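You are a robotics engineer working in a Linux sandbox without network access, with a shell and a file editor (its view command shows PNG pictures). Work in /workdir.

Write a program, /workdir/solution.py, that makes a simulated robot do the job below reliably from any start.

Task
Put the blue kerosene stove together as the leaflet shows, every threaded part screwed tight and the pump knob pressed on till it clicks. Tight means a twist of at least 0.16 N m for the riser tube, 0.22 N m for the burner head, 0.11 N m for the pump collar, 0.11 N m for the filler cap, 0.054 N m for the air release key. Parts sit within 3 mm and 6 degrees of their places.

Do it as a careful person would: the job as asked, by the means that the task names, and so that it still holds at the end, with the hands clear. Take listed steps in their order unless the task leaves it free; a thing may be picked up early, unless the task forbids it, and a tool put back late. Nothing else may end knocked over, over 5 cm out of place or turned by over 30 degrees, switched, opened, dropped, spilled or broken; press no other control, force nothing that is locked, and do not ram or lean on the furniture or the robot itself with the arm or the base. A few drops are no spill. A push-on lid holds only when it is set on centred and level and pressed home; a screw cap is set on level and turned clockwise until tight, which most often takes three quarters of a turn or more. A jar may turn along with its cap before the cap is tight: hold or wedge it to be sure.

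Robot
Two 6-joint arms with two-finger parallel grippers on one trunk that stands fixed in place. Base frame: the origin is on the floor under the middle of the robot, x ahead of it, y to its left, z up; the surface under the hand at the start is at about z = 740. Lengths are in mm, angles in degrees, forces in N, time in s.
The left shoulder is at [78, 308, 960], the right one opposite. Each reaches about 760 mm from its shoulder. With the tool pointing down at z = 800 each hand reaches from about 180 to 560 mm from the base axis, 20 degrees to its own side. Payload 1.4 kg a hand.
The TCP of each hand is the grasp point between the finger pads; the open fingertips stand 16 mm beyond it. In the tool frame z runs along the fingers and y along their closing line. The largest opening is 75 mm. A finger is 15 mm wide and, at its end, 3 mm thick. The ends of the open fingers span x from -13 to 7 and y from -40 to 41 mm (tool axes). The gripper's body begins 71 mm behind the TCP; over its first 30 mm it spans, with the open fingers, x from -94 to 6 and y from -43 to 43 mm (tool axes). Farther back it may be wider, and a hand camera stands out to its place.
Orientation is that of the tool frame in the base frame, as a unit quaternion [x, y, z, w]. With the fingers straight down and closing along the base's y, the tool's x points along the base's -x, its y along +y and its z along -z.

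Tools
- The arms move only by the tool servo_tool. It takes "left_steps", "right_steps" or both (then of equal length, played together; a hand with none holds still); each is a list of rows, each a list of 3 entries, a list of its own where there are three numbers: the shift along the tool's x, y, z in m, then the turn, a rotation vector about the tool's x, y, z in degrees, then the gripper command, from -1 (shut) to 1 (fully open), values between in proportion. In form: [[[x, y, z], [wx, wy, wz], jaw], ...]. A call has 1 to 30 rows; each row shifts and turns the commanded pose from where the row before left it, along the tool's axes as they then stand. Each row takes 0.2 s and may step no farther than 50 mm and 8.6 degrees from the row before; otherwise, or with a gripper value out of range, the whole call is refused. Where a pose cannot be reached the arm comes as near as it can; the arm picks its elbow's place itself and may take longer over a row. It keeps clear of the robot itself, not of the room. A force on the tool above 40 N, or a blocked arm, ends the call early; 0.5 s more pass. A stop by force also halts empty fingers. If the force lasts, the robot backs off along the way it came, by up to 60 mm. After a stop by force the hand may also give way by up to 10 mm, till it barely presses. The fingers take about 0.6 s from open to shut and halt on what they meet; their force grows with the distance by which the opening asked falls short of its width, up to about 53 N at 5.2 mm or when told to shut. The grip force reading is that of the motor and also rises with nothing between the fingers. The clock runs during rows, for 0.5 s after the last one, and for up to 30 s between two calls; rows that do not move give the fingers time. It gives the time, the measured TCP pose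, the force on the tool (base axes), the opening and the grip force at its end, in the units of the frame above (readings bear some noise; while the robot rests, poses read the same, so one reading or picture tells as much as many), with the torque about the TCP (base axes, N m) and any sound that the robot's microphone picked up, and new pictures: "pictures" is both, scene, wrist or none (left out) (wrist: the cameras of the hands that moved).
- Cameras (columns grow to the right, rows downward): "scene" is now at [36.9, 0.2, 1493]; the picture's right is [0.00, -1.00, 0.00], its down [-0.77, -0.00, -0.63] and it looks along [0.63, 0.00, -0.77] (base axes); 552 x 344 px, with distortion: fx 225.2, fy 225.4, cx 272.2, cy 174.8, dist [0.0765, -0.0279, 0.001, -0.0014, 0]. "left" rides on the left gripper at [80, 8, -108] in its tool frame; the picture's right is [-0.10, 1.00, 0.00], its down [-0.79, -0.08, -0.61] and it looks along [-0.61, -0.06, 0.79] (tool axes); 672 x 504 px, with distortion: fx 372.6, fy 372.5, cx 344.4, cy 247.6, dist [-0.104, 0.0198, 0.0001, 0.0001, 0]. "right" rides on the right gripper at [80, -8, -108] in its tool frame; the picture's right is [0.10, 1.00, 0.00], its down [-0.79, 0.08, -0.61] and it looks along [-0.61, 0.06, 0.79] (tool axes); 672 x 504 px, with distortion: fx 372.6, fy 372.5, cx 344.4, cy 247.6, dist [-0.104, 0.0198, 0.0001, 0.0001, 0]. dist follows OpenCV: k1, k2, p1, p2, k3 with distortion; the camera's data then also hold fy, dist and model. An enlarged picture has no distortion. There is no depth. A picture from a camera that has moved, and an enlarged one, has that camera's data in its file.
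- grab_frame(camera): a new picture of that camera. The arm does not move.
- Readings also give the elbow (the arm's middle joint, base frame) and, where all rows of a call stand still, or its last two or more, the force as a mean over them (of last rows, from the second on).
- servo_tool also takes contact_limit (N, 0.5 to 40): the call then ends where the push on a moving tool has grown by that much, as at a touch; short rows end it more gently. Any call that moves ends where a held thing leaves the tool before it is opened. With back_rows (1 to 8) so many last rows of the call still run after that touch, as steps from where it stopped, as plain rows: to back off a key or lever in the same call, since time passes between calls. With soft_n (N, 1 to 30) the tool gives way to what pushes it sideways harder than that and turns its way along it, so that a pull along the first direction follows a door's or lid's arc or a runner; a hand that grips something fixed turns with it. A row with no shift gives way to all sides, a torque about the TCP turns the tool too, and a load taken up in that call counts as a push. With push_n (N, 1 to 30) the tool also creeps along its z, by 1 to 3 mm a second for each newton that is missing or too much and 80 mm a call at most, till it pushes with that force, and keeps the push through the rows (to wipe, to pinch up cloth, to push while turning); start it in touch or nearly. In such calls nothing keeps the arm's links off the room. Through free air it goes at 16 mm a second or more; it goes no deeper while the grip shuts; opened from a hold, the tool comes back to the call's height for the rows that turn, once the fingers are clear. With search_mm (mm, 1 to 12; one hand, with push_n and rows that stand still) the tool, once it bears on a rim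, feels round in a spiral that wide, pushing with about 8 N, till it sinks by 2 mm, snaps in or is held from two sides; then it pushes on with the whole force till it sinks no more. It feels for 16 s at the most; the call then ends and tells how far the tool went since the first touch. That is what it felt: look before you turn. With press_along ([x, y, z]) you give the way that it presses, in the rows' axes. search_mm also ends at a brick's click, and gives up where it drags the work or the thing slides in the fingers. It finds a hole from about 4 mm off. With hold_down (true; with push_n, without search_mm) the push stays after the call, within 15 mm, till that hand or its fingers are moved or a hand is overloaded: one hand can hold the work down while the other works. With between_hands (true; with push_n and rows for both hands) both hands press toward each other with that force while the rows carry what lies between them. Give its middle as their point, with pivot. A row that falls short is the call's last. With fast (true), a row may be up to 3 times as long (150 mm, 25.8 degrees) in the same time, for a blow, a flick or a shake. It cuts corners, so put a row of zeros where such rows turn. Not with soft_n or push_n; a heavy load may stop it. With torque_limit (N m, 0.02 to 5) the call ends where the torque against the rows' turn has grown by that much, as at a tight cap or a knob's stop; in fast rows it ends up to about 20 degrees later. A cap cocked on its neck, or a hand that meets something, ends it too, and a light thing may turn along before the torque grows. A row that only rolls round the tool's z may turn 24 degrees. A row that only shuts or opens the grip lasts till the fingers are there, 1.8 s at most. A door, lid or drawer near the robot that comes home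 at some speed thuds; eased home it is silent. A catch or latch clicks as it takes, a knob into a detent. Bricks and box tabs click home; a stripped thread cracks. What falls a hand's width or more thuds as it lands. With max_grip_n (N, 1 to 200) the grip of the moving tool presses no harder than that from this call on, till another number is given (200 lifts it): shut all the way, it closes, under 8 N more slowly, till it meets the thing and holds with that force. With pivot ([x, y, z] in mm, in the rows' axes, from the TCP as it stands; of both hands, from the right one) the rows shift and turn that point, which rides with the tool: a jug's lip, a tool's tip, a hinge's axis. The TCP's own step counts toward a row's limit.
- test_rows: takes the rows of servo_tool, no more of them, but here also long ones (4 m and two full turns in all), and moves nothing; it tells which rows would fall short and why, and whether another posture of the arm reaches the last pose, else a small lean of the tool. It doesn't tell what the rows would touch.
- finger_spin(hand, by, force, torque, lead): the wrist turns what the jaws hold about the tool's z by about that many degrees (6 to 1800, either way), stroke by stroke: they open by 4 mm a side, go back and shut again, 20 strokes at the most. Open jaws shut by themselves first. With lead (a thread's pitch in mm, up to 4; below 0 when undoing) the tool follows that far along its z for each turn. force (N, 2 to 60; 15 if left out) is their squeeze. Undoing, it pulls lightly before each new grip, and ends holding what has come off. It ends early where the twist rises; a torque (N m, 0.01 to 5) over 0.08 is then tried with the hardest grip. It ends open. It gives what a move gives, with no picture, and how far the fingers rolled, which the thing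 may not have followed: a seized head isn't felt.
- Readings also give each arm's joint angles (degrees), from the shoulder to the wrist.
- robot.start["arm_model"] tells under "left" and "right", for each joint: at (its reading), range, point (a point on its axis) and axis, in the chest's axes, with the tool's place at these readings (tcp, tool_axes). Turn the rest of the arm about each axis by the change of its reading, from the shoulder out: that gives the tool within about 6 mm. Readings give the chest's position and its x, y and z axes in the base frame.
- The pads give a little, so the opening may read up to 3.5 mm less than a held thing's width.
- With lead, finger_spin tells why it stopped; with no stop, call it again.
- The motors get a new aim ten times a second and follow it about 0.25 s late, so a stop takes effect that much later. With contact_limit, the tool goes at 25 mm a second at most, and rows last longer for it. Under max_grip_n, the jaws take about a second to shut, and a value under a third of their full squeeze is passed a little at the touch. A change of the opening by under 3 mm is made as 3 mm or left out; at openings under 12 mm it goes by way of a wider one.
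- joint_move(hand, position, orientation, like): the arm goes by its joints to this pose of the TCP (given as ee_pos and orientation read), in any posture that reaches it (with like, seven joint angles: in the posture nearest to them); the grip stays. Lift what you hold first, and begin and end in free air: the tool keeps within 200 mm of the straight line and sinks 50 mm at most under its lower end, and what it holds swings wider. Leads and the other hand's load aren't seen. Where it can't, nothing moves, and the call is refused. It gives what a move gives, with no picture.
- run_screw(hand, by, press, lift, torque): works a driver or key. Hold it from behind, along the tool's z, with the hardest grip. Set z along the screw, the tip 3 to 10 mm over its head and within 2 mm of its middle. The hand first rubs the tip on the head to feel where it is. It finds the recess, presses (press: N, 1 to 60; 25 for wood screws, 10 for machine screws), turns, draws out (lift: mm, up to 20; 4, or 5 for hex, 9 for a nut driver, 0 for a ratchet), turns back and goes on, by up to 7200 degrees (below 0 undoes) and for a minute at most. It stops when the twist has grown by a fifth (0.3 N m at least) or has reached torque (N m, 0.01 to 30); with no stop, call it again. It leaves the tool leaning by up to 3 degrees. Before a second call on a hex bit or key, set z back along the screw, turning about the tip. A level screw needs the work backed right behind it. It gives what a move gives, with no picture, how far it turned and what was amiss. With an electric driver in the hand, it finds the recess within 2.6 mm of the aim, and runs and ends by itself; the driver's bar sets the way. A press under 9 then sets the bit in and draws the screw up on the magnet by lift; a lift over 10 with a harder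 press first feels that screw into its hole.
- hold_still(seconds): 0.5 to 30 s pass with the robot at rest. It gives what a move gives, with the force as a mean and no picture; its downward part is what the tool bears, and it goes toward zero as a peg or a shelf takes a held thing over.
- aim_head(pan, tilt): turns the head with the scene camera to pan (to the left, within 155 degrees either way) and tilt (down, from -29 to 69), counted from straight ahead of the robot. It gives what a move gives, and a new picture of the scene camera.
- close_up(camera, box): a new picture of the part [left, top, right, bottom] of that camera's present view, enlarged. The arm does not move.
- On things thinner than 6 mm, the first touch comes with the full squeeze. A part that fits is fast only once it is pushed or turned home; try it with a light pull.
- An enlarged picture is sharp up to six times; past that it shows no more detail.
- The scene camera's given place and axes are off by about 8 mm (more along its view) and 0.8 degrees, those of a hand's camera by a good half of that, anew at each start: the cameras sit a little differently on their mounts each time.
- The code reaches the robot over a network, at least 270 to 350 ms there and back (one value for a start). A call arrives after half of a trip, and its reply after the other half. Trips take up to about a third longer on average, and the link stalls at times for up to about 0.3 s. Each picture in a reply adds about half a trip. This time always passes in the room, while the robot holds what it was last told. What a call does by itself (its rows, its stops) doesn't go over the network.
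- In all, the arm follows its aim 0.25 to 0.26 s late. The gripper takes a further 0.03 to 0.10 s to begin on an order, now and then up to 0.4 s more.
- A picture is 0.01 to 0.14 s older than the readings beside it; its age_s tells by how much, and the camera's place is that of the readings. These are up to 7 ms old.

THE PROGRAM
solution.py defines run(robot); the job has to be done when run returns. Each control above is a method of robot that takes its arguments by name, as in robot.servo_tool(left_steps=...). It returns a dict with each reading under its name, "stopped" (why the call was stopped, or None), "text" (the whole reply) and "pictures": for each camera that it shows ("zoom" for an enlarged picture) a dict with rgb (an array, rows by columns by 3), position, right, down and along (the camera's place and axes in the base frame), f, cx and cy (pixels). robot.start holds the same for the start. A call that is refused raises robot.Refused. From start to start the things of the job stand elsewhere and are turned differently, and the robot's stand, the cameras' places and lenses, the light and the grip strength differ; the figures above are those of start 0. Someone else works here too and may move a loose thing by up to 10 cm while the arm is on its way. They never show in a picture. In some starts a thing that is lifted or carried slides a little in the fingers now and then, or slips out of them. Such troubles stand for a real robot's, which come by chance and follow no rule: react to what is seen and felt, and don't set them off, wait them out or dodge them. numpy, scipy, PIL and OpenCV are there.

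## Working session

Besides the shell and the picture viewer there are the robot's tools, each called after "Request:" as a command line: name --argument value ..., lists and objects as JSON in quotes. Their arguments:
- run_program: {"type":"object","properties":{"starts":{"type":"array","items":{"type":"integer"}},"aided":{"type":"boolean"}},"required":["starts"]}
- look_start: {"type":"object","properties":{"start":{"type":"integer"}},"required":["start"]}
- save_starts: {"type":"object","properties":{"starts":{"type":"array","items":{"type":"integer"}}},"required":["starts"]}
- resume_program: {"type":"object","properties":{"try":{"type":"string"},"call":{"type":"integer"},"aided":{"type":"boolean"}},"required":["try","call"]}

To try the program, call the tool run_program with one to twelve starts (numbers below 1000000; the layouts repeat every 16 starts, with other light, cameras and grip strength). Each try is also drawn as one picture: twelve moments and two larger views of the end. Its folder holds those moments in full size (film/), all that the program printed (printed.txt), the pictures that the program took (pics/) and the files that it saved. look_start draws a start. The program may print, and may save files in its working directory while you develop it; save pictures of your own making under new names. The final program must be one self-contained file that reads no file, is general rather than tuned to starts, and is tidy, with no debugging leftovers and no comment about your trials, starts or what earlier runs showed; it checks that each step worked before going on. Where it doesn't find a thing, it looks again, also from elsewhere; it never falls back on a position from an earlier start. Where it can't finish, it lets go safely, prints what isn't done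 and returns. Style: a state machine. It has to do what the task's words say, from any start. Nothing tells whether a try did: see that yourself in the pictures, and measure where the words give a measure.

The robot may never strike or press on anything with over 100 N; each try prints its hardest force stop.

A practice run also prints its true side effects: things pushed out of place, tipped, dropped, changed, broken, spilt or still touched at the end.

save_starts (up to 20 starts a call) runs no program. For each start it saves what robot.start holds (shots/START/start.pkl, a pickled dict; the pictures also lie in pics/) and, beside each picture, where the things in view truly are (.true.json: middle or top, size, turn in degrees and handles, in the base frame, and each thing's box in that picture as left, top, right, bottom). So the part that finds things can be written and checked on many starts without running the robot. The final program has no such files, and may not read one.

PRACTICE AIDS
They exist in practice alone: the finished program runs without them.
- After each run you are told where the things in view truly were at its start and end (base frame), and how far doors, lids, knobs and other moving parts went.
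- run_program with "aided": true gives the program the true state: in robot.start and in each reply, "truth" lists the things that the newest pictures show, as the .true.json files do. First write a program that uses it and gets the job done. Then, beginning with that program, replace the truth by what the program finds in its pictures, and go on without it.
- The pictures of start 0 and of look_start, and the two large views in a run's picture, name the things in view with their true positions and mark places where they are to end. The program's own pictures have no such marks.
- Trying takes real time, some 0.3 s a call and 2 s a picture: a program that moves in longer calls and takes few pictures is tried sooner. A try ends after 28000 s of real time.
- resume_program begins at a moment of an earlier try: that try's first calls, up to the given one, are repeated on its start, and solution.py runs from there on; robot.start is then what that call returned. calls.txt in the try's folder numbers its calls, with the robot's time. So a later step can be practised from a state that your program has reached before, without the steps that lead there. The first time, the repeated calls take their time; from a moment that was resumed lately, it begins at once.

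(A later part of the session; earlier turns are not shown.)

```bash
cd /workdir && ls && wc -l src/*.py && ls runs | tail -5
```

```text
__pycache__
a0.txt
an1.py
an2.py
an3.py
an4.py
an5.py
bias.py
body.py
body2.py
build.py
calls.py
col1.py
dd.py
dd2.py
dd3.py
devlog.py
devtap.py
df0.txt
df1.txt
dg0.txt
dg1.txt
dropdraw.py
dropfuzz.py
dv.py
dv2.py
ed.py
exp.py
exp2.py
far.py
fin.py
fit2.py
fit_finger.py
fit_part.py
fit_tank.py
fixA.py
fixB.py
fixC.py
fixD.py
fixE.py
fixF.py
fixG.py
fuzz.py
fz0.txt
fz1.txt
ih.py
ih2.py
ih3.py
ih4.py
ih5.py
ih6.py
inh.py
ins.sh
j0.py
jl.py
kn.py
kv.py
kv2.py
kv3.py
leg3.py
leg4.py
lg.sh
lib0.py
m0.txt
m13.txt
mock.py
mont.py
mover.py
ov.py
pa.py
pf0.txt
pf1.txt
pics
planfuzz.py
r0.txt
r1.txt
rackfuzz.py
ral.py
reach.py
refit.py
replay.py
rf0.txt
rf1.txt
rg.py
ringend.py
rod.py
rollf.py
rollg.py
rollh.py
rp.py
runs
shots
shv.py
sl2.py
slips.py
solution.py
src
src_017
src_018
src_021
src_022
src_023
src_024
src_025
src_026
src_029
src_034
src_035
start0
t1.py
t13.py
t2.py
t550.py
t_a.py
t_arr.py
t_insp.py
t_swing.py
t_tone.py
tankmv.py
th.py
ti0.txt
ti1.txt
tl.py
tone1.py
tone2.py
tp.py
tr.py
trk.py
ts1.py
tw.py
tw2.py
unused.py
v
why.py
xp1.py
xp2.py
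xp3.py
xp4.py
xp5.py
xp_haul.py
yawt.py
yawt2.py
    98 src/a_geom.py
   339 src/b_vision.py
   258 src/c_models.py
   147 src/c_search.py
    58 src/d_chain.py
   193 src/e_arm.py
    51 src/f_belief.py
   226 src/g_bench.py
   271 src/h_hand.py
   382 src/i_plans.py
   194 src/j_skills.py
   426 src/k_fitting.py
   449 src/l_job.py
  3092 total
mock_start3
mock_start4
mock_start5
mock_start542
mock_start6
```

```bash
cd /workdir && cat src/l_job.py
```

```text
from k_fitting import *


# ---------------------------------------------------------------------------
# The job, as a state machine: each state does one step and returns the next state
# ---------------------------------------------------------------------------

SEATS = [Seat(RISER, pose(29.6 * UP), 9, 10, 2.5, turns=1440, squeeze=22),
         Seat(CUP, pose(75.2 * UP), 11.7, 10, 3.2),
         Seat(HEAD, pose(78 * UP), 9, 10, 3.2, turns=1455, squeeze=15),
         Seat(INNER_CAP, pose(111.5 * UP), 12.3, 6, 4.5),
         Seat(OUTER_CAP, pose(111.5 * UP), 6.8, 6, 4.5, peg=True, clear=18),
         *(Seat(LEG, SOCKETS[index] @ pose(-33.8 * UP), 33.8, 10, 4.5, peg=True, drop=22, push=1.2) for index in (2, 0, 1)),
         Seat(RING, pose(153.4 * UP), 10.5, 0, 0),
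         Seat(FILLER_CAP, pose(NECK - 12 * UP), 12, 5, 5, turns=1080, squeeze=23),
         Seat(KEY, pose(NECK + 4.8 * UP), 7.2, 7, 2.1, turns=1080, squeeze=14),
         Seat(PLUNGER, pose(BARREL - 62 * UP), 63.5, 8, 4.5, peg=True, drop=25, landing=2, push=1.2),
         Seat(COLLAR, pose(BARREL - 11 * UP), 11, 6, 3, turns=1080, squeeze=23, clear=49),
         Seat(KNOB, pose(BARREL + 29 * UP), 9, 10, 2.5)]
LOOKOUTS = [vec(x, y, TABLE) for y in (-460, -260, -60, 60, 260, 460) for x in (330, 580)]
CHECK_SIDES = ((-70, 0, 5), (70, 0, 5), (20, 20, 5), (-20, -20, 5))
MOST_STATES, MOST_SETBACKS, MOST_MOVES, MOST_HAULS = 600, 14, 16, 4


class Job:
    """Stage is the state to come back to after a setback or a side task."""

    def __init__(self, robot):
        self.robot, self.bench = robot, Bench(robot)
        self.left, self.right = self.hands = [Hand(robot, side, self.bench) for side in SIDES]
        self.seats = list(SEATS)
        self.stage = self.survey
        self.haul = self.grasp = self.fitting = self.ring_fitting = None
        self.setbacks = self.hauls = 0
        self.reviewed = False
        self.drawbacks, self.moves = {}, Counter()
        self.tried, self.laid_out, self.fitted = [], [], []

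    def run(self):
        state = self.stage
        for _ in range(MOST_STATES):
            DEV.say('STATE', state.__name__)  # dev
            try:
                state = state()
            except (Trouble, self.robot.Refused, np.linalg.LinAlgError) as trouble:
                print(f'Setback: {trouble}')
                DEV.say('SETBACK', repr(trouble)[:200])  # dev
                self.setbacks += 1
                state = self.recover if self.setbacks <= MOST_SETBACKS else None
            if state is None:
                return

    # Helpers

    @property
    def seat(self):
        return self.seats[0]

    def begin(self, stage):
        self.stage, self.setbacks = stage, 0
        return stage

    def parts_for(self, seat):
        return [part for part in self.bench.parts if part.kind.upright is seat.kind and part.known and part not in self.fitted]

    def fitter_of(self, part):
        return self.left if part.kind.upright in (RING, LEG) else self.right

    def use(self, hand):
        """Get the other hand out of this one's way."""
        for other in self.hands:
            if other is not hand:
                other.park()
        return hand

    def look_round(self, hand, views):
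        """Look at the tank from several places; returns how often it showed."""
        point, count = self.bench.tank.middle, 0
        for view in views:
            if self.use(hand).visit(point, *view):
                view = hand.look()
                count += bool(self.bench.sight_tank([view]))
                if self.hauls:
                    self.bench.refresh(view)
        return count

    def scan(self, points):
        """Look at these places on the table with the hands' cameras, for as long as parts are missing."""
        for point in points:
            hand = nearest_first(self.hands, point)[0]
            if self.bench.missing and self.use(hand).visit(point, 330):
                self.bench.discover([hand.look()], self.bench.missing)

    def pick(self, grasp):
        """Take a part, after a setback a little higher or lower; False if it has moved and the plan is void."""
        self.grasp, self.fitting = grasp, None
        self.use(grasp.hand)
        if not sight_before_grasp(grasp):
            return False
        take(grasp, pose((0, 3, 0, -3)[self.setbacks % 4] * (not grasp.thing.kind.angle) * UP))
        return True

    def shift(self, part, plan):
        """Carry out a plan (grasp, pose on the table); False if there is none, or if the part was moved too often."""
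        self.moves[part] += 1
        if not plan or self.moves[part] > MOST_MOVES:
            return False
        if self.pick(plan[0]):
            put_down(*plan)
        return True

    def relay(self, part, taker, keep_off=NO_POSTS):
        """Take a step toward having a loose part upright and within the taker's easy reach; False if there is none."""
        return self.shift(part, turning_plan(self.hands, part, keep_off) or relay_plan(self.hands, part, taker, keep_off))

    def look_closely(self, part):
        """Look at a loose part from close by, after each setback from another side; returns the hand and its view."""
        rolls, others = np.roll((0, 50, -50, 90, -90), -self.setbacks), self.bench.bodies([part])
        for hand, roll, distance in product(nearest_first(self.hands, part.place), rolls, (190, 260, 330)):
            if self.use(hand).visit(part.middle, max(distance, 3 * part.kind.reach), roll, past=others):
                view = hand.look()
                self.bench.tell_apart(view, part)
                if part not in self.bench.refresh(view, part):
                    part.lose()
                    raise Trouble(f'the {part.kind.name} is not where it seemed to be')
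                return hand, view
        return None, None

    def push(self, part, planner):
        """Move a part that cannot be gripped by a stroke of the fingers; False if the planner finds none."""
        view = self.look_closely(part)[1]
        if view:
            self.bench.sight(part, [view])
        for hand in nearest_first(self.hands, part.place):
            stroke = planner(hand, part)
            if stroke:
                rake(self.use(hand), stroke)
                part.lose()
                return True
        return False

    def bring_near(self, part):
        """Take a step toward having a loose part handy; False if there is none."""
        taker = self.fitter_of(part)
        if part.carrier or self.moves[part] > MOST_MOVES or is_handy(taker, part):
            return False
        hand = nearest_first(self.hands, part.place)[0]
        too_far = norm((part.place - hand.base)[:2]) > 470 and not grasps(hand, part)
        return self.relay(part, taker) or too_far and self.push(part, rake_plan)

    def pick_one(self, parts, slacks):
        """Take one of the parts in a grasp fit for the next seat; returns the next state, or None if there is no such grasp."""
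        for part in parts:
            grasp = grasp_for_seat(self.hands, part, self.seat, slacks)
            if grasp:
                return self.insert if self.pick(grasp) else self.fetch

    def make_handy(self, parts):
        """Stand one of the parts up or bring it near; returns the next state, or None if neither can be done."""
        part = next((part for part in parts if not part.carrier), parts[0])
        if part.kind.angle and part.kind.upright in LONG_KINDS:
            plan = raising_plan(self.hands, part, self.seat)
            if plan and self.pick(plan[0]):
                stand_up(*plan)
                return self.insert
            if plan or self.shift(part, laying_plan(self.hands, part, self.seat)):
                return self.resume
        return self.resume if self.bring_near(part) else None

    def rate_places(self):
        hardest = next(seat for seat in SEATS if seat.kind is LEG)
        self.drawbacks = {place: drawback(place, self.left, hardest) + 100 * self.tried.count(place) for place in WORK_PLACES}
        DEV.say('drawbacks', list(self.drawbacks.values()))  # dev

    def can_work_at(self, seat):
        """Whether the tank stands so that a hand can reach this seat with its part."""
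        if seat.kind in LONG_KINDS:
            return any(grasp_for_seat(self.hands, part, seat, [0]) for part in self.parts_for(seat))
        part = Thing(seat.kind, np.eye(4))
        ways = (Grasp(self.fitter_of(part), part, *seat.kind.holds[0], pitch) for pitch in seat.pitches)
        return any(seatings(grasp.hand, part, seat, grasp.grip, grasp.width) for grasp in ways)

    def in_place(self, frame):
        """Whether a part sits well; the ring, which nothing centres, is held to a closer measure while tries are left."""
        miss, kind = frame[:3, 3] - self.seat.local[:3, 3], self.seat.kind
        play = min((2.6 if self.reviewed else 1.8) + 0.25 * self.setbacks, 3) if kind is RING else 3
        return norm(miss[:2]) < play and miss[2] < (4.5 if kind is LEG else 3) and lean_of(frame) < 6

    # States that get things ready

    def survey(self):
        """Find the things on the table with the head's camera."""
        for hand in self.hands:
            hand.jump(hand.parking)
        for aim in HEAD_AIMS:
            if not self.bench.rack or self.bench.missing:
                self.bench.survey(aim, self.bench.load_of(None))
        if not self.bench.rack:
            raise Trouble('the tank or the rack is not in sight')
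        return self.begin(self.calibrate)

    def calibrate(self):
        """Learn where each hand's fingers and camera truly are."""
        before = self.bench.tank.frame
        for hand in self.hands:
            for across in (300, 380, 220):
                self.use(hand).travel(pose((330, hand.sign * across, 985), tool_axes(0)), 50)
                if hand.find_fingers(hand.look()):
                    break
            if not self.look_round(hand, ((330, 0), (300, -hand.sign * 50))):
                raise Trouble(f'the tank does not show to the {hand.side} hand')
        self.bench.realign(before)
        if self.use(self.left).visit(apply(self.bench.rack.frame, 40 * UP), 330):
            sight_rack(self.bench, self.left.look())
        self.rate_places()
        return self.begin(self.clear_way)

    def clear_way(self):
        """Plan the tank's way to where both hands can work on it, and take away what stands there."""
        plan = haul_plan(self.bench, *self.hands, self.drawbacks)
        if not plan:
            self.look_round(self.left, ((300, 40), (300, -40)))
            raise Trouble('there is no way to bring the tank within reach')
        self.haul, in_way = plan
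        DEV.say('haul', self.haul.place, self.haul.bow, [part.kind.name for part in in_way])  # dev
        for part in sorted(in_way, key=lambda part: norm(part.place - self.right.base)):
            if any(self.relay(part, taker, self.haul.swept) for taker in (self.fitter_of(part), self.left)):
                return self.resume
        return self.move_tank

    def move_tank(self):
        grip_tank(self.bench, self.haul)
        self.hauls += 1
        drag_tank(self.bench, self.haul)
        release_tank(*self.hands)
        for hand in self.hands[::-1]:
            self.look_round(hand, ((270, -80), (250, 0, 0, 10), (270, 80)))
        DEV.say('tank', self.bench.tank.place, yaw_of(self.bench.tank.frame), DEV.truth('tank'), [self.can_work_at(seat) for seat in self.seats])  # dev
        if all(map(self.can_work_at, self.seats)) or self.hauls >= MOST_HAULS:
            return self.begin(self.lay_out)
        if norm((self.bench.tank.place - self.haul.at(1)[:3, 3])[:2]) < 10:
            self.tried.append(self.haul.place)
        self.rate_places()
        return self.clear_way

    def lay_out(self):
        """While the stove is low, bring near the parts that no hand could take straight to their seats."""
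        for seat in self.seats:
            for part in self.parts_for(seat):
                if part.carrier is None and part.kind is not RING and part not in self.laid_out:
                    if not grasp_for_seat(self.hands, part, seat) and self.bring_near(part):
                        return self.resume
                    self.laid_out.append(part)
        return self.begin(self.fetch)

    # States that fit one part

    def fetch(self):
        """Pick up the next part, or first get it to where and how it can be picked up; at need with a stretched arm."""
        if not self.seats:
            return None if self.reviewed else self.review
        DEV.say('=====', self.seat.kind.name)  # dev
        parts = self.parts_for(self.seat)
        if not parts:
            return self.search
        state = self.pick_one(parts, (4, 1)) or self.make_handy(parts) or self.pick_one(parts, (-2,))
        if state:
            return state
        if any(self.push(part, nudge_plan) for part in parts if not part.carrier and self.moves[part] < MOST_MOVES):
            return self.resume
        raise Trouble(f'the {self.seat.kind.name} is out of reach')

    def straighten(self):
        """Get a better grip on a long part that has swung in the fingers."""
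        self.fitting = None
        self.moves[self.grasp.thing] += 1
        plan = self.moves[self.grasp.thing] <= MOST_MOVES and raising(self.grasp, self.seat)
        if not plan:
            raise Trouble(f'the {self.seat.kind.name} hangs askew in the fingers')
        stand_up(*plan)
        return self.insert

    def insert(self):
        if self.seat.kind in LONG_KINDS:
            self.grasp.grip = self.grasp.thing.local
            if not hangs_well(self.grasp, self.seat):
                return self.straighten
        self.fitting = Fitting(self.grasp, self.seat)
        self.fitting.insert()
        self.stage = self.check
        return self.screw if self.seat.threaded else self.release

    def screw(self):
        self.fitting.screw()
        return self.release

    def release(self):
        self.stage = self.check
        self.fitting.release()
        return self.check

    def check(self):
        """See that the part sits in its place, a large one from three sides.

        The plunger's bright rod does not show well; it was felt into the barrel.
        """
        hand, part = self.fitting.hand, self.fitting.part
        if part.kind is PLUNGER:
            return self.tick_off
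        views = stove_views(hand, part)
        seen = None if part.kind.large else seen_on_stove(self.bench, part, views)
        if seen is None or not self.in_place(seen):
            visits = (side for side in CHECK_SIDES if any(hand.visit(part.middle, way, *side) for way in (240, 280, 330)))
            views += [view for _ in islice(visits, 2) for view in stove_views(hand, part)]
            found = seen_on_stove(self.bench, part, views)
            seen = seen if found is None else found
        if seen is None:
            part.lose()
            self.stage = self.fetch
            raise Trouble(f'the {part.kind.name} is not on the stove')
        if self.in_place(seen) and self.fitting.secure:
            return self.tick_off
        part.local = seen
        return self.take_again

    def tick_off(self):
        self.fitted.append(self.fitting.part)
        if self.seats.pop(0).kind is RING:
            self.ring_fitting = self.fitting
        return self.begin(self.fetch)

    def review(self):
        """The ring lies loose on the legs, so it is checked once more when all else is done."""
        self.fitting, self.reviewed = self.ring_fitting, True
        if not self.fitting: return None  # dev
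        self.seats.append(self.fitting.seat)
        self.fitted.remove(self.fitting.part)
        self.begin(self.check)
        self.use(self.fitting.hand).visit(self.fitting.part.middle, 280)
        return self.check

    def take_again(self):
        """Grip a part that is on the stove but not home, to screw it on or to set it in anew."""
        hand, part, seat = self.fitting.hand, self.fitting.part, self.seat
        self.setbacks += 1
        self.grasp = grasp_for_seat([hand], part, seat, (4, 1, -2))
        if not self.grasp or self.setbacks > MOST_SETBACKS:
            raise Trouble(f'the {part.kind.name} does not sit well')
        miss = part.local[:3, 3] - seat.local[:3, 3]
        engaged = seat.threaded and miss[2] < seat.entry - 2.5 and norm(miss[:2]) < 3.5
        hand.travel(self.grasp.before(self.grasp.back), self.grasp.jaw)
        view = hand.look()
        if part.kind is RING:
            yaw = yaw_of(aligned(view, part, self.bench.bodies([part]))) - yaw_of(part.frame)
            part.local = part.local @ flat_pose((0, 0, 0), wrap(yaw, RING.period))
        error = hand.locate_tank([view]) @ inverse(self.bench.tank.frame)
        frame = error @ part.frame
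        self.stage = self.check
        take(self.grasp, error, lift=not engaged)
        if not engaged:
            self.stage = self.fetch
            return self.insert
        self.fitting = Fitting(self.grasp, seat, frame, self.fitting.turned)
        return self.screw

    # States that deal with setbacks

    def recover(self):
        """Get the hands into a known state: a large part is mostly tried again as it is held, a small one is taken anew."""
        for hand in self.hands:
            if hand.held and self.fitting:
                firm = has_hold(hand, self.grasp.width)
                if firm and self.seat.kind.large and self.setbacks % 5:
                    return self.insert
                if not firm and self.fitting.over_seat:
                    return self.release
            self.empty(hand)
        return self.resume

    def empty(self, hand):
        """Put down what the hand still holds. A part that slips out just above its hole in the rack drops back in."""
        part, grasp, rack = hand.held, self.grasp, self.bench.rack
        if part and hand.width > 2:
            set_aside(grasp)
        elif part and grasp.carrier is rack and norm((part.frame - rack.frame @ grasp.origin)[:2, 3]) < 12:
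            part.local, part.carrier, part.fallen = grasp.origin, rack, True
        elif part:
            part.lose()
        if hand.jaw == 0:
            hand.let_go(hand.width + 22)
            hand.withdraw()
        hand.send(hand.rows([hand.order]), max_grip_n=200)

    def resume(self):
        """Take up the stage again, once it is known where and how each part lies that has fallen."""
        fallen = [part for part in self.bench.load_of(None) if part.fallen]
        if not fallen:
            return self.stage
        return self.examine if all(part.known for part in fallen) else self.search

    def search(self):
        """Look for missing parts: where they were last, then with the head's camera, then all over with the hands'.

        After several setbacks all loose parts are told apart anew, as one may have been taken for another.
        """
        bench, missing = self.bench, self.bench.missing
        self.scan([part.place for part in missing if part.fallen])
        for aim in HEAD_AIMS[:3]:
            if bench.missing:
                for hand in self.hands:
                    hand.park()
                bench.survey(aim, bench.load_of(None) if self.setbacks > 3 else bench.missing)
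        self.scan(LOOKOUTS)
        if bench.missing == missing:
            self.setbacks += 2
            for part in missing:
                part.fallen = True
            raise Trouble('nowhere in sight: ' + ', '.join(part.kind.name for part in missing))
        return self.resume

    def examine(self):
        """Look closely at a part that has fallen, to see how it rests."""
        part = next(part for part in self.bench.loose if part.fallen)
        hand = self.look_closely(part)[0]
        if hand:
            self.bench.recognise(hand.look(part.middle, np.clip(70 / part.kind.reach, 1, 2.5)), part)
        part.fallen = False
        return self.resume

    def finish(self):
        """Leave the hands empty and clear of the work, and tell what is not done."""
        for hand in self.hands:
            try:
                self.empty(hand)
                hand.park()
            except (Trouble, self.robot.Refused) as trouble:
                print(f'The {hand.side} hand could not be parked: {trouble}')
        if self.seats:
            print('Not done: ' + ', '.join(seat.kind.name for seat in self.seats))
        else:
            print('The stove is put together.')


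def run(robot):
    robot = DEV.begin(robot)  # dev
    job = Job(robot)
    DEV.hook('job', job)  # dev
    job.run()
    job.finish()
```

```bash
cd /workdir && cat src/i_plans.py
```

```text
from h_hand import *


# ---------------------------------------------------------------------------
# Choosing grasps, free spots and the tank's way
# ---------------------------------------------------------------------------

PITCHES = (0, 10, 20, 28, 35, 42, 47, 51)
TURNING_PITCHES = range(-36, 49, 12)
HOVER, EASY_REACH, FAR_REACH = 18.0, 455.0, 560.0
NO_POSTS = np.zeros((0, 4))


class Grasp:
    """A way to hold a thing: local is the tool's pose in the thing's frame, grip the upright part's in the tool's."""

    def __init__(self, hand, thing, hold, width, pitch, room=26):
        self.hand, self.thing, self.width, self.pitch = hand, thing, width, pitch
        self.local, self.rest = hold @ pose(rotation=tool_axes(0, pitch)) @ pose(-PINCH), thing.kind.rest
        self.grip = inverse(self.local) @ self.rest
        self.carrier, self.origin = thing.carrier, thing.local
        self.jaw = min(width + room, OPEN)
        self.back = 38.0 if thing.kind is LEG else max(50.0, thing.kind.height - hold[2, 3] + 32)

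    @property
    def tool(self):
        return self.thing.frame @ self.local

    def before(self, distance):
        return self.tool @ pose(-distance * UP)

    @property
    def lifted(self):
        return shifted(self.tool, (37 if self.carrier.kind is RACK else 42) * UP) if self.carrier else self.before(self.back)


def grasps(hand, thing, pitches=PITCHES, without=None, slack=1):
    """The ways in which the hand can take the thing from where it rests, the most natural first.

    A leg shows best, and swings least, when it is held across its arm.
    """
    posts, found = hand.bench.posts([thing, without]), []
    posts = posts[posts[:, 2] > thing.place[2] + 0.5]
    for (hold, width), pitch in product(thing.kind.holds, pitches):
        for room in (26, 12):
            grasp = Grasp(hand, thing, hold, width, pitch, room)
            stops = (grasp.tool, grasp.before(grasp.back / 2), grasp.before(grasp.back), grasp.lifted)
            if not all(hand.reaches(tool, slack) for tool in stops):
                break
            gap = min(hand.gap(tool, hand.outline(grasp.jaw), posts) for tool in stops)
            if gap > 3:
                joints = hand.joints_for(grasp.tool)
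                cost = abs(pitch) + 0.15 * abs(joints[5]) + 3 * (max(14 - gap, 0) + 26 - room)
                cost += 20 * sum(norm(twist_between(miss, grasp.tool)) < 35 for miss in thing.misses)
                cost += 3 * max(joints[2] - FOLDED_ELBOW, 0)
                found.append((cost + 60 * (thing.kind is LEG and width < 10), grasp))
                break
    return [grasp for _, grasp in sorted(found, key=lambda pair: pair[0])]


def nearest_first(hands, point):
    return sorted(hands, key=lambda hand: norm(point - hand.base))


class Seat:
    """A part's place in the tank's frame.

    The part meets its mate entry above there and is free of everything at clear; from drop it falls home by itself.
    It goes in best when tipped by tip, set down short by run_up with the force landing, and shoved with about push.
    A peg goes into its mate, others go over theirs.
    A threaded part takes about turns degrees, with a squeeze at which the fingers slip once it is tight.
    """

    def __init__(self, kind, local, entry, tip, run_up, peg=False, turns=0, squeeze=0.0, clear=0.0, drop=4.5,
                 landing=2.5, push=2.5):
        self.kind, self.local, self.entry, self.tip, self.run_up, self.peg = kind, local, entry, tip, run_up, peg
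        self.turns, self.squeeze, self.threaded = turns, squeeze, turns > 0
        self.clear, self.drop, self.landing, self.push = max(clear, entry), drop, landing, push
        self.yaws = (0,) if kind is LEG else range(0, 360, 90 if kind is RING else 15)
        self.pitches = (0,) if self.threaded else PITCHES if kind in (LEG, RING, PLUNGER) else PITCHES[:2]


def placings(hand, frame, yaws, grip, width, heights, without, slack=1):
    """Poses of a held part at frame, turned by one of yaws, that the hand can bring it to from heights above."""
    posts, outline, found = hand.bench.posts(without), hand.outline(width + 10), []
    for yaw in yaws:
        goal = frame @ flat_pose((0, 0, 0), yaw)
        tools = [shifted(goal, height * UP) @ inverse(grip) for height in heights]
        if all(hand.reaches(tool, slack) for tool in tools):
            gap = hand.gap(tools[0], outline, posts)
            if gap > -1:
                found.append((goal, hand.joints_for(tools[0])[5], gap))
    return found


def stroke_range(options, room):
    """Of the placings of a threaded part that leave this much room, the longest run of neighbouring rolls."""
    runs = []
    for option in sorted((option for option in options if option[2] > room), key=lambda option: option[1]):
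        if not runs or option[1] - runs[-1][-1][1] > 24:
            runs.append([])
        runs[-1].append(option)
    return max(runs, key=len, default=[])


def seatings(hand, part, seat, grip, width, slack=1):
    """Poses in which the hand can bring a part to its seat with slack degrees left in its joints, the best first."""
    frame = hand.bench.tank.frame @ seat.local
    options = placings(hand, frame, seat.yaws, grip, width, (0 if seat.threaded else 4, seat.entry - 3), [part], slack)
    across = np.cross(UP, toward(heading(hand.base - frame[:3, 3])))

    def hovers(goal):
        tools = [nudged(goal, np.r_[0, 0, seat.clear + HOVER, tip * across]) @ inverse(grip) for tip in (0, seat.tip)]
        return any(hand.reaches(tool, slack) for tool in tools)
    if seat.threaded:
        run = [goal for goal, _, _ in stroke_range(options, 3 + min(slack, 1))]
        return run if len(run) > max(part.kind.period, 75) / 15 and hovers(run[len(run) // 2]) else []
    options.sort(key=lambda option: 0.1 * abs(option[1]) - min(option[2], 12))
    return [goal for goal, _, gap in options if hovers(goal) and (gap > 4 + min(slack, 2) or seat.kind is not LEG)]


def is_firm(grasp):
    """The key can be carried by the ends of its wing, but not turned so."""
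    return grasp.thing.kind is not KEY or grasp.width < 10


def is_handy(hand, part, without=None):
    """Whether the part stands upright where the hand can take it firmly from straight above."""
    return not part.kind.angle and any(map(is_firm, grasps(hand, part, (0,), without)))


def grasp_for_seat(hands, part, seat, slacks=(4, 1)):
    """A grasp in which a hand can take an upright part straight to its seat, or None."""
    for hand, slack in product(nearest_first(hands, part.place), slacks) if part.kind is seat.kind else ():
        useless = set()
        for grasp in filter(is_firm, grasps(hand, part, seat.pitches, slack=min(slack, 1))):
            sort = (grasp.pitch, round(yaw_of(grasp.local)) if part.kind is LEG else 0)
            if sort not in useless and seatings(hand, part, seat, grasp.grip, grasp.width, slack):
                return grasp
            useless.add(sort)


def free_spots(taker, part, keep_off=NO_POSTS, reach=EASY_REACH):
    """Places on the table where the taker could pick the part up, the best first."""
    posts, found = np.vstack([taker.bench.posts([part]), keep_off]), []
    size = min(part.kind.reach, 40) if part.kind.angle else part.kind.radius
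    right, left = taker.bench.sides
    for x, y in product(range(245, 600, 15), range(-600, 600, 15)):
        spot = vec(x, y, TABLE)
        distance = norm((spot - taker.base)[:2])
        on_table = x - size > 225 and right + 50 < y - size and y + size < left - 50
        if on_table and 250 < distance < reach and gap_between(np.r_[spot, 0][None], TRUNK) > 150:
            gap = gap_between(np.r_[spot, size][None], posts)
            if gap > 30:
                found.append((0.1 * norm(spot - part.place) - min(gap, 75) + 0.5 * max(distance - EASY_REACH, 0), spot))
    return [spot for _, spot in sorted(found, key=lambda pair: pair[0])]


def landings(grasp, spot, attitude):
    """The poses in which the part can be set down at a spot, in this attitude but at any yaw; the best first.

    A part that lies is best laid across the arm's way, where the hand can lean toward either of its ends.
    """
    hand, outward = grasp.hand, unit((spot - grasp.hand.base) * (1, 1, 0))
    options = placings(hand, pose(spot), range(0, 360, 20), grasp.grip @ inverse(attitude), grasp.width + 10, (0, 40),
                       [grasp.thing])
    axis = attitude[:3, 2] / max(norm(attitude[:2, 2]), 0.25)
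    options.sort(key=lambda option: abs(option[1]) + 300 * (outward @ option[0][:3, :3] @ axis) ** 2)
    posts = hand.bench.posts([grasp.thing])

    def has_room(frame):
        footprint = posts_at(grasp.thing.kind.upright, frame)
        footprint[:, 2] = TABLE
        return footprint[:, 0].min() > 228 and gap_between(footprint, posts) > 18
    return [goal @ attitude for goal, _, gap in options if gap > 6 and has_room(goal @ attitude)]


def turnings(hand, part, without=None):
    """The grasps of a toppled part, each with an attitude from which it falls into a more upright way of resting."""
    kind, options = part.kind, []
    halfway = [way.angle for way in kind.upright.ways if 0 < way.angle < kind.angle]
    steady = 17 if halfway and kind.angle > 120 else max(17, kind.angle - 73)
    for grasp in grasps(hand, part, TURNING_PITCHES, without) if kind.angle and kind.upright not in LONG_KINDS else ():
        for pitch in range(-48, 61, 6):
            attitude = kind.upright.grounded(tool_axes(0, pitch) @ grasp.grip[:3, :3])
            tool = shifted(attitude, TABLE * UP) @ inverse(grasp.grip)
            lean = lean_of(attitude)
            costs = [angle + abs(lean - angle) for angle in halfway if -10 < lean - angle < 0.3 * (kind.angle - angle)]
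            costs += [lean] * (lean < steady)
            if costs and hand.gap(tool, hand.outline(OPEN), NO_POSTS) > 7:
                options.append((min(costs) + 0.1 * (abs(grasp.pitch) + abs(pitch)), grasp, attitude))
    return options


def turning_plan(hands, part, keep_off):
    """A grasp and a pose on the table that bring a toppled part nearer to standing upright, or None."""
    options = sorted((option for hand in hands for option in turnings(hand, part)), key=lambda option: option[0])
    spots = {hand: free_spots(hand, part, keep_off)[:40:5] for hand in hands if options}
    for _, grasp, attitude in options[:12]:
        for spot in spots[grasp.hand]:
            for goal in landings(grasp, spot, attitude)[:1]:
                return grasp, goal


def relays(hands, part, spots):
    """Grasps, each with a pose on the table, that bring the part as it rests to one of the spots."""
    for hand, pitch in product(nearest_first(hands, part.place), PITCHES):
        within = [spot for spot in spots if 240 + 3 * pitch < norm((spot - hand.base)[:2]) < 465 + 4.2 * pitch]
        for spot, grasp in product(within[:24:3], grasps(hand, part, (pitch,))[:2] if within else ()):
            for goal in landings(grasp, spot, grasp.rest)[:2 if part.kind.angle else 1]:
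                yield grasp, goal


def relay_plan(hands, part, taker, keep_off):
    """A relay after which the taker can pick the part up from above or turn it over; failing that, a step on the way."""
    tried = []
    for grasp, goal in islice(relays(hands, part, free_spots(taker, part, keep_off)), 16 if part.kind.angle else None):
        landed = Thing(part.kind, goal @ inverse(part.kind.rest))
        if turnings(taker, landed, part) if part.kind.angle else is_handy(taker, landed, part):
            return grasp, goal
        tried.append((grasp, goal))
    if tried and part.kind.angle:
        return tried[0]
    for grasp, goal in relays(hands, part, [] if grasps(taker, part) else free_spots(taker, part, keep_off, FAR_REACH)):
        if grasps(taker, Thing(part.kind, goal @ inverse(part.kind.rest)), without=part):
            return grasp, goal


def pitch_of(grip):
    """How far the hand leans from the axis of the part that it holds."""
    return heading(-grip[[2, 0], 2])


def swing(grip, hold, pitch):
    """The grips that a long part goes through as the hand swings round a hold of it to this pitch."""
    angle = pitch - pitch_of(grip)
    slide = PINCH - apply(nudged(grip, vec(0, 0, 0, 0, angle, 0), PINCH), hold)
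    return [nudged(grip, part * np.r_[slide, 0, angle, 0], PINCH) for part in np.linspace(0, 1, int(abs(angle) / 5) + 2)]


def raising(grasp, seat):
    """For a long part that is taken by its head: a pose to stand it in, and the swing to a grip fit for its seat."""
    hand, part = grasp.hand, grasp.thing
    heads = [hold[:3, 3] for hold, width in seat.kind.holds
             if width == grasp.width and norm(apply(grasp.grip, hold[:3, 3]) - PINCH) < 14]
    swings = (swing(grasp.grip, heads[0], pitch) for pitch in PITCHES if heads)
    for grips in islice((grips for grips in swings if seatings(hand, part, seat, grips[-1], grasp.width)), 2):
        for spot in free_spots(hand, Thing(seat.kind, part.frame))[:120:6]:
            for goal in landings(grasp, spot, np.eye(4)):
                if all(hand.reaches(goal @ inverse(grip), 2) for grip in grips):
                    return grasp, goal, grips


def hangs_well(grasp, seat):
    """Whether a long part can go to its seat as it hangs in the fingers."""
    return -12 < pitch_of(grasp.grip) < 60 and seatings(grasp.hand, grasp.thing, seat, grasp.grip, grasp.width, -3)


def raising_plan(hands, part, seat):
    ways = (grasp for hand in nearest_first(hands, part.place) for grasp in grasps(hand, part, TURNING_PITCHES))
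    return next(filter(None, (raising(grasp, seat) for grasp in ways)), None)


def laying_plan(hands, part, seat):
    """For a long part that cannot be raised from where it lies: a grasp, and a pose on the table from which it can."""
    for hand in nearest_first(hands, part.place):
        ways = grasps(hand, part, TURNING_PITCHES)[:12:3]
        trials = [Grasp(hand, part, *hold, pitch) for hold in part.kind.holds[:2] for pitch in (-24, 24) if ways]
        good = [trial for trial in trials if raising(trial, seat)]
        for grasp, spot in product(ways, free_spots(hand, part)[:120:8]):
            for goal in landings(grasp, spot, grasp.rest):
                landed = Thing(part.kind, goal @ inverse(part.kind.rest))
                if any(np.allclose(way.local, trial.local)
                       for trial in good for way in grasps(hand, landed, [trial.pitch], part, 5)):
                    return grasp, goal


def strokes(hand, part, way, length, hooks):
    """Tool poses for strokes of the shut fingers along way, one for each hook (fingertip, axes) that is free and in reach."""
    posts, outline = hand.bench.posts([part]), hand.outline(0)
    for tip, axes in hooks:
        above = part.place[2] + part.kind.height + 20 - tip[2]
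        stroke = [pose(tip + shift, axes) @ pose(-15.5 * UP) for shift in (above * UP, 0, length / 2 * way, length * way)]
        if all(hand.reaches(tool) for tool in stroke) and all(hand.gap(tool, outline, posts) > -3 for tool in stroke):
            yield stroke


def rake_plan(hand, part):
    """A stroke that draws a far part nearer, from behind it or on its top; or None."""
    outward, top = unit((part.place - hand.base) * (1, 1, 0)), part.place + max(part.kind.height - 10, 4) * UP
    ways = product(np.arange(part.kind.radius + 12, -5, -2), (40, 50, 56, 62, 66, 69), (0, 90, -90))
    hooks = ((top + beyond * outward, tool_axes(heading(outward), pitch, roll)) for beyond, pitch, roll in ways)
    return next(strokes(hand, part, -outward, 90, hooks), None)


def nudge_plan(hand, part):
    """A stroke that pushes a hemmed-in part out toward the open table, or None."""
    posts, footprint = hand.bench.posts([part]), part.posts
    posts, footprint[:, 2] = posts[posts[:, 2] > part.place[2] + 0.5], part.place[2]

    def room(way, distance):
        return gap_between(footprint + np.r_[distance * way, 0], posts)
    ways = [way for way in map(toward, range(0, 360, 20))
            if part.place[0] + 100 * way[0] > 240 and min(room(way, distance) for distance in (10, 25, 40)) > -3]
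    leanings = [tool_axes(yaw, pitch, roll) for pitch in (0, 20, 35) for yaw in range(0, 360, 30) for roll in (0, 90, -90)]
    for way in sorted(ways, key=lambda way: -room(way, 55)):
        tip = part.place + 5 * UP - (max(footprint[:, 3] - (footprint[:, :3] - part.place) @ way) + 11) * way
        for stroke in strokes(hand, part, way, 60, ((tip, axes) for axes in leanings)):
            return stroke


WORK_PLACES = [(322, 40, -90), (324, 28, -90), (324, 50, -90), (326, 38, -98), (332, 16, -96), (347, 18, -80)]
BASE_POSTS = TANK.posts[:4]


def drawback(place, hand, seat):
    """What speaks against a work place: that the hand could not bring a leg to this seat there, or only just."""
    bench, tank, cost = hand.bench, hand.bench.tank, 8 * WORK_PLACES.index(place)
    bench.tank = Thing(TANK, standing(place))
    for slack, penalty in ((5, 100), (1, 200)):
        cost += penalty * (not any(grasp_for_seat([hand], part, seat, [slack]) for part in bench.load_of(bench.rack)))
    bench.tank = tank
    return cost


class Haul:
    """A way for the tank to a work place, bowed to the side by bow."""

    def __init__(self, start, place, bow):
        self.start, self.place, self.bow = start @ pose(TANK.middle), place, bow
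        self.twist = twist_between(self.start, standing(place) @ pose(TANK.middle))
        self.length = norm(self.twist[:3]) + abs(bow) + 2 * abs(self.twist[5])
        self.frames = [self.at(part) for part in np.linspace(0, 1, 9)]
        self.swept = np.vstack([np.c_[apply(frame, BASE_POSTS[:, :3]), BASE_POSTS[:, 3]] for frame in self.frames])
        self.grips, self.righting, self.widths = {}, {}, {}

    def at(self, part):
        aside = vec(0, self.bow * math.sin(math.pi * part), 0)
        return shifted(nudged(self.start, self.twist * part), aside) @ pose(-TANK.middle)

    def gap_to(self, thing):
        return gap_between(np.c_[self.swept[:, :2], np.full(len(self.swept), TABLE), self.swept[:, 3]], thing.posts)

    def choose_grip(self, hand, holds, pitches, posts, righting):
        """The most upright grip that the hand can keep all the way; righting, it ends upright."""
        outline = hand.outline(45)
        for pitch in pitches:
            for hold in holds:
                local = hold @ pose(rotation=tool_axes(0, pitch)) @ pose(-PINCH)
                self.grips[hand], self.righting[hand] = local, pitch * righting
                tools = [self.tool(hand, local, part) for part in np.linspace(0, 1, 9)]
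                tools.append(tools[0] @ pose(-45 * UP))
                if all(hand.reaches(tool, 2) and hand.gap(tool, outline, posts) > 16 for tool in tools):
                    return True
        return False

    def tool(self, hand, grip, part):
        return self.at(part) @ grip @ nudged(np.eye(4), vec(0, 0, 0, 0, part * self.righting[hand], 0), PINCH)


def haul_plan(bench, left, right, drawbacks):
    """The way to a work place that disturbs the least, with the loose parts that stand in it, or None.

    The left hand holds a leg's socket, a little askew if the rack is too near; the right one holds the pump's barrel.
    """
    posts = np.vstack([TRUNK] + [thing.posts for thing in (bench.rack, *bench.load_of(bench.rack))])
    options = []
    for place, cost in drawbacks.items():
        for bow in (0, 18, 36, -18, -36, -70, -105):
            haul = Haul(bench.tank.frame, place, bow)
            room = haul.gap_to(bench.rack)
            in_way = [part for part in bench.loose if haul.gap_to(part) < 20]
            bother = cost + 30 * len(in_way) + 0.1 * abs(bow) + 3 * max(32 - room, 0)
            options += [(bother + 12 * skew, haul, in_way, skew) for skew in (0, 8, 16) if room > 12]
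    natural = heading(apply(bench.tank.frame, BARREL) - right.base) - yaw_of(bench.tank.frame)
    barrel = [flat_pose(BARREL - 7 * UP, natural + yaw) for yaw in (0, -15, 15)]
    for _, haul, in_way, skew in sorted(options, key=lambda option: option[0]):
        socket = [SOCKETS[1] @ flat_pose(-12 * UP, 270 + skew)]
        if (haul.choose_grip(left, socket, (0, 15, 25, 35, 45, 55), posts, True)
                and haul.choose_grip(right, barrel, (35, 45, 55, 60, 65, 69), posts, False)):
            haul.widths = {left: 16.7 + 0.15 * skew, right: 22}
            return haul, in_way
```

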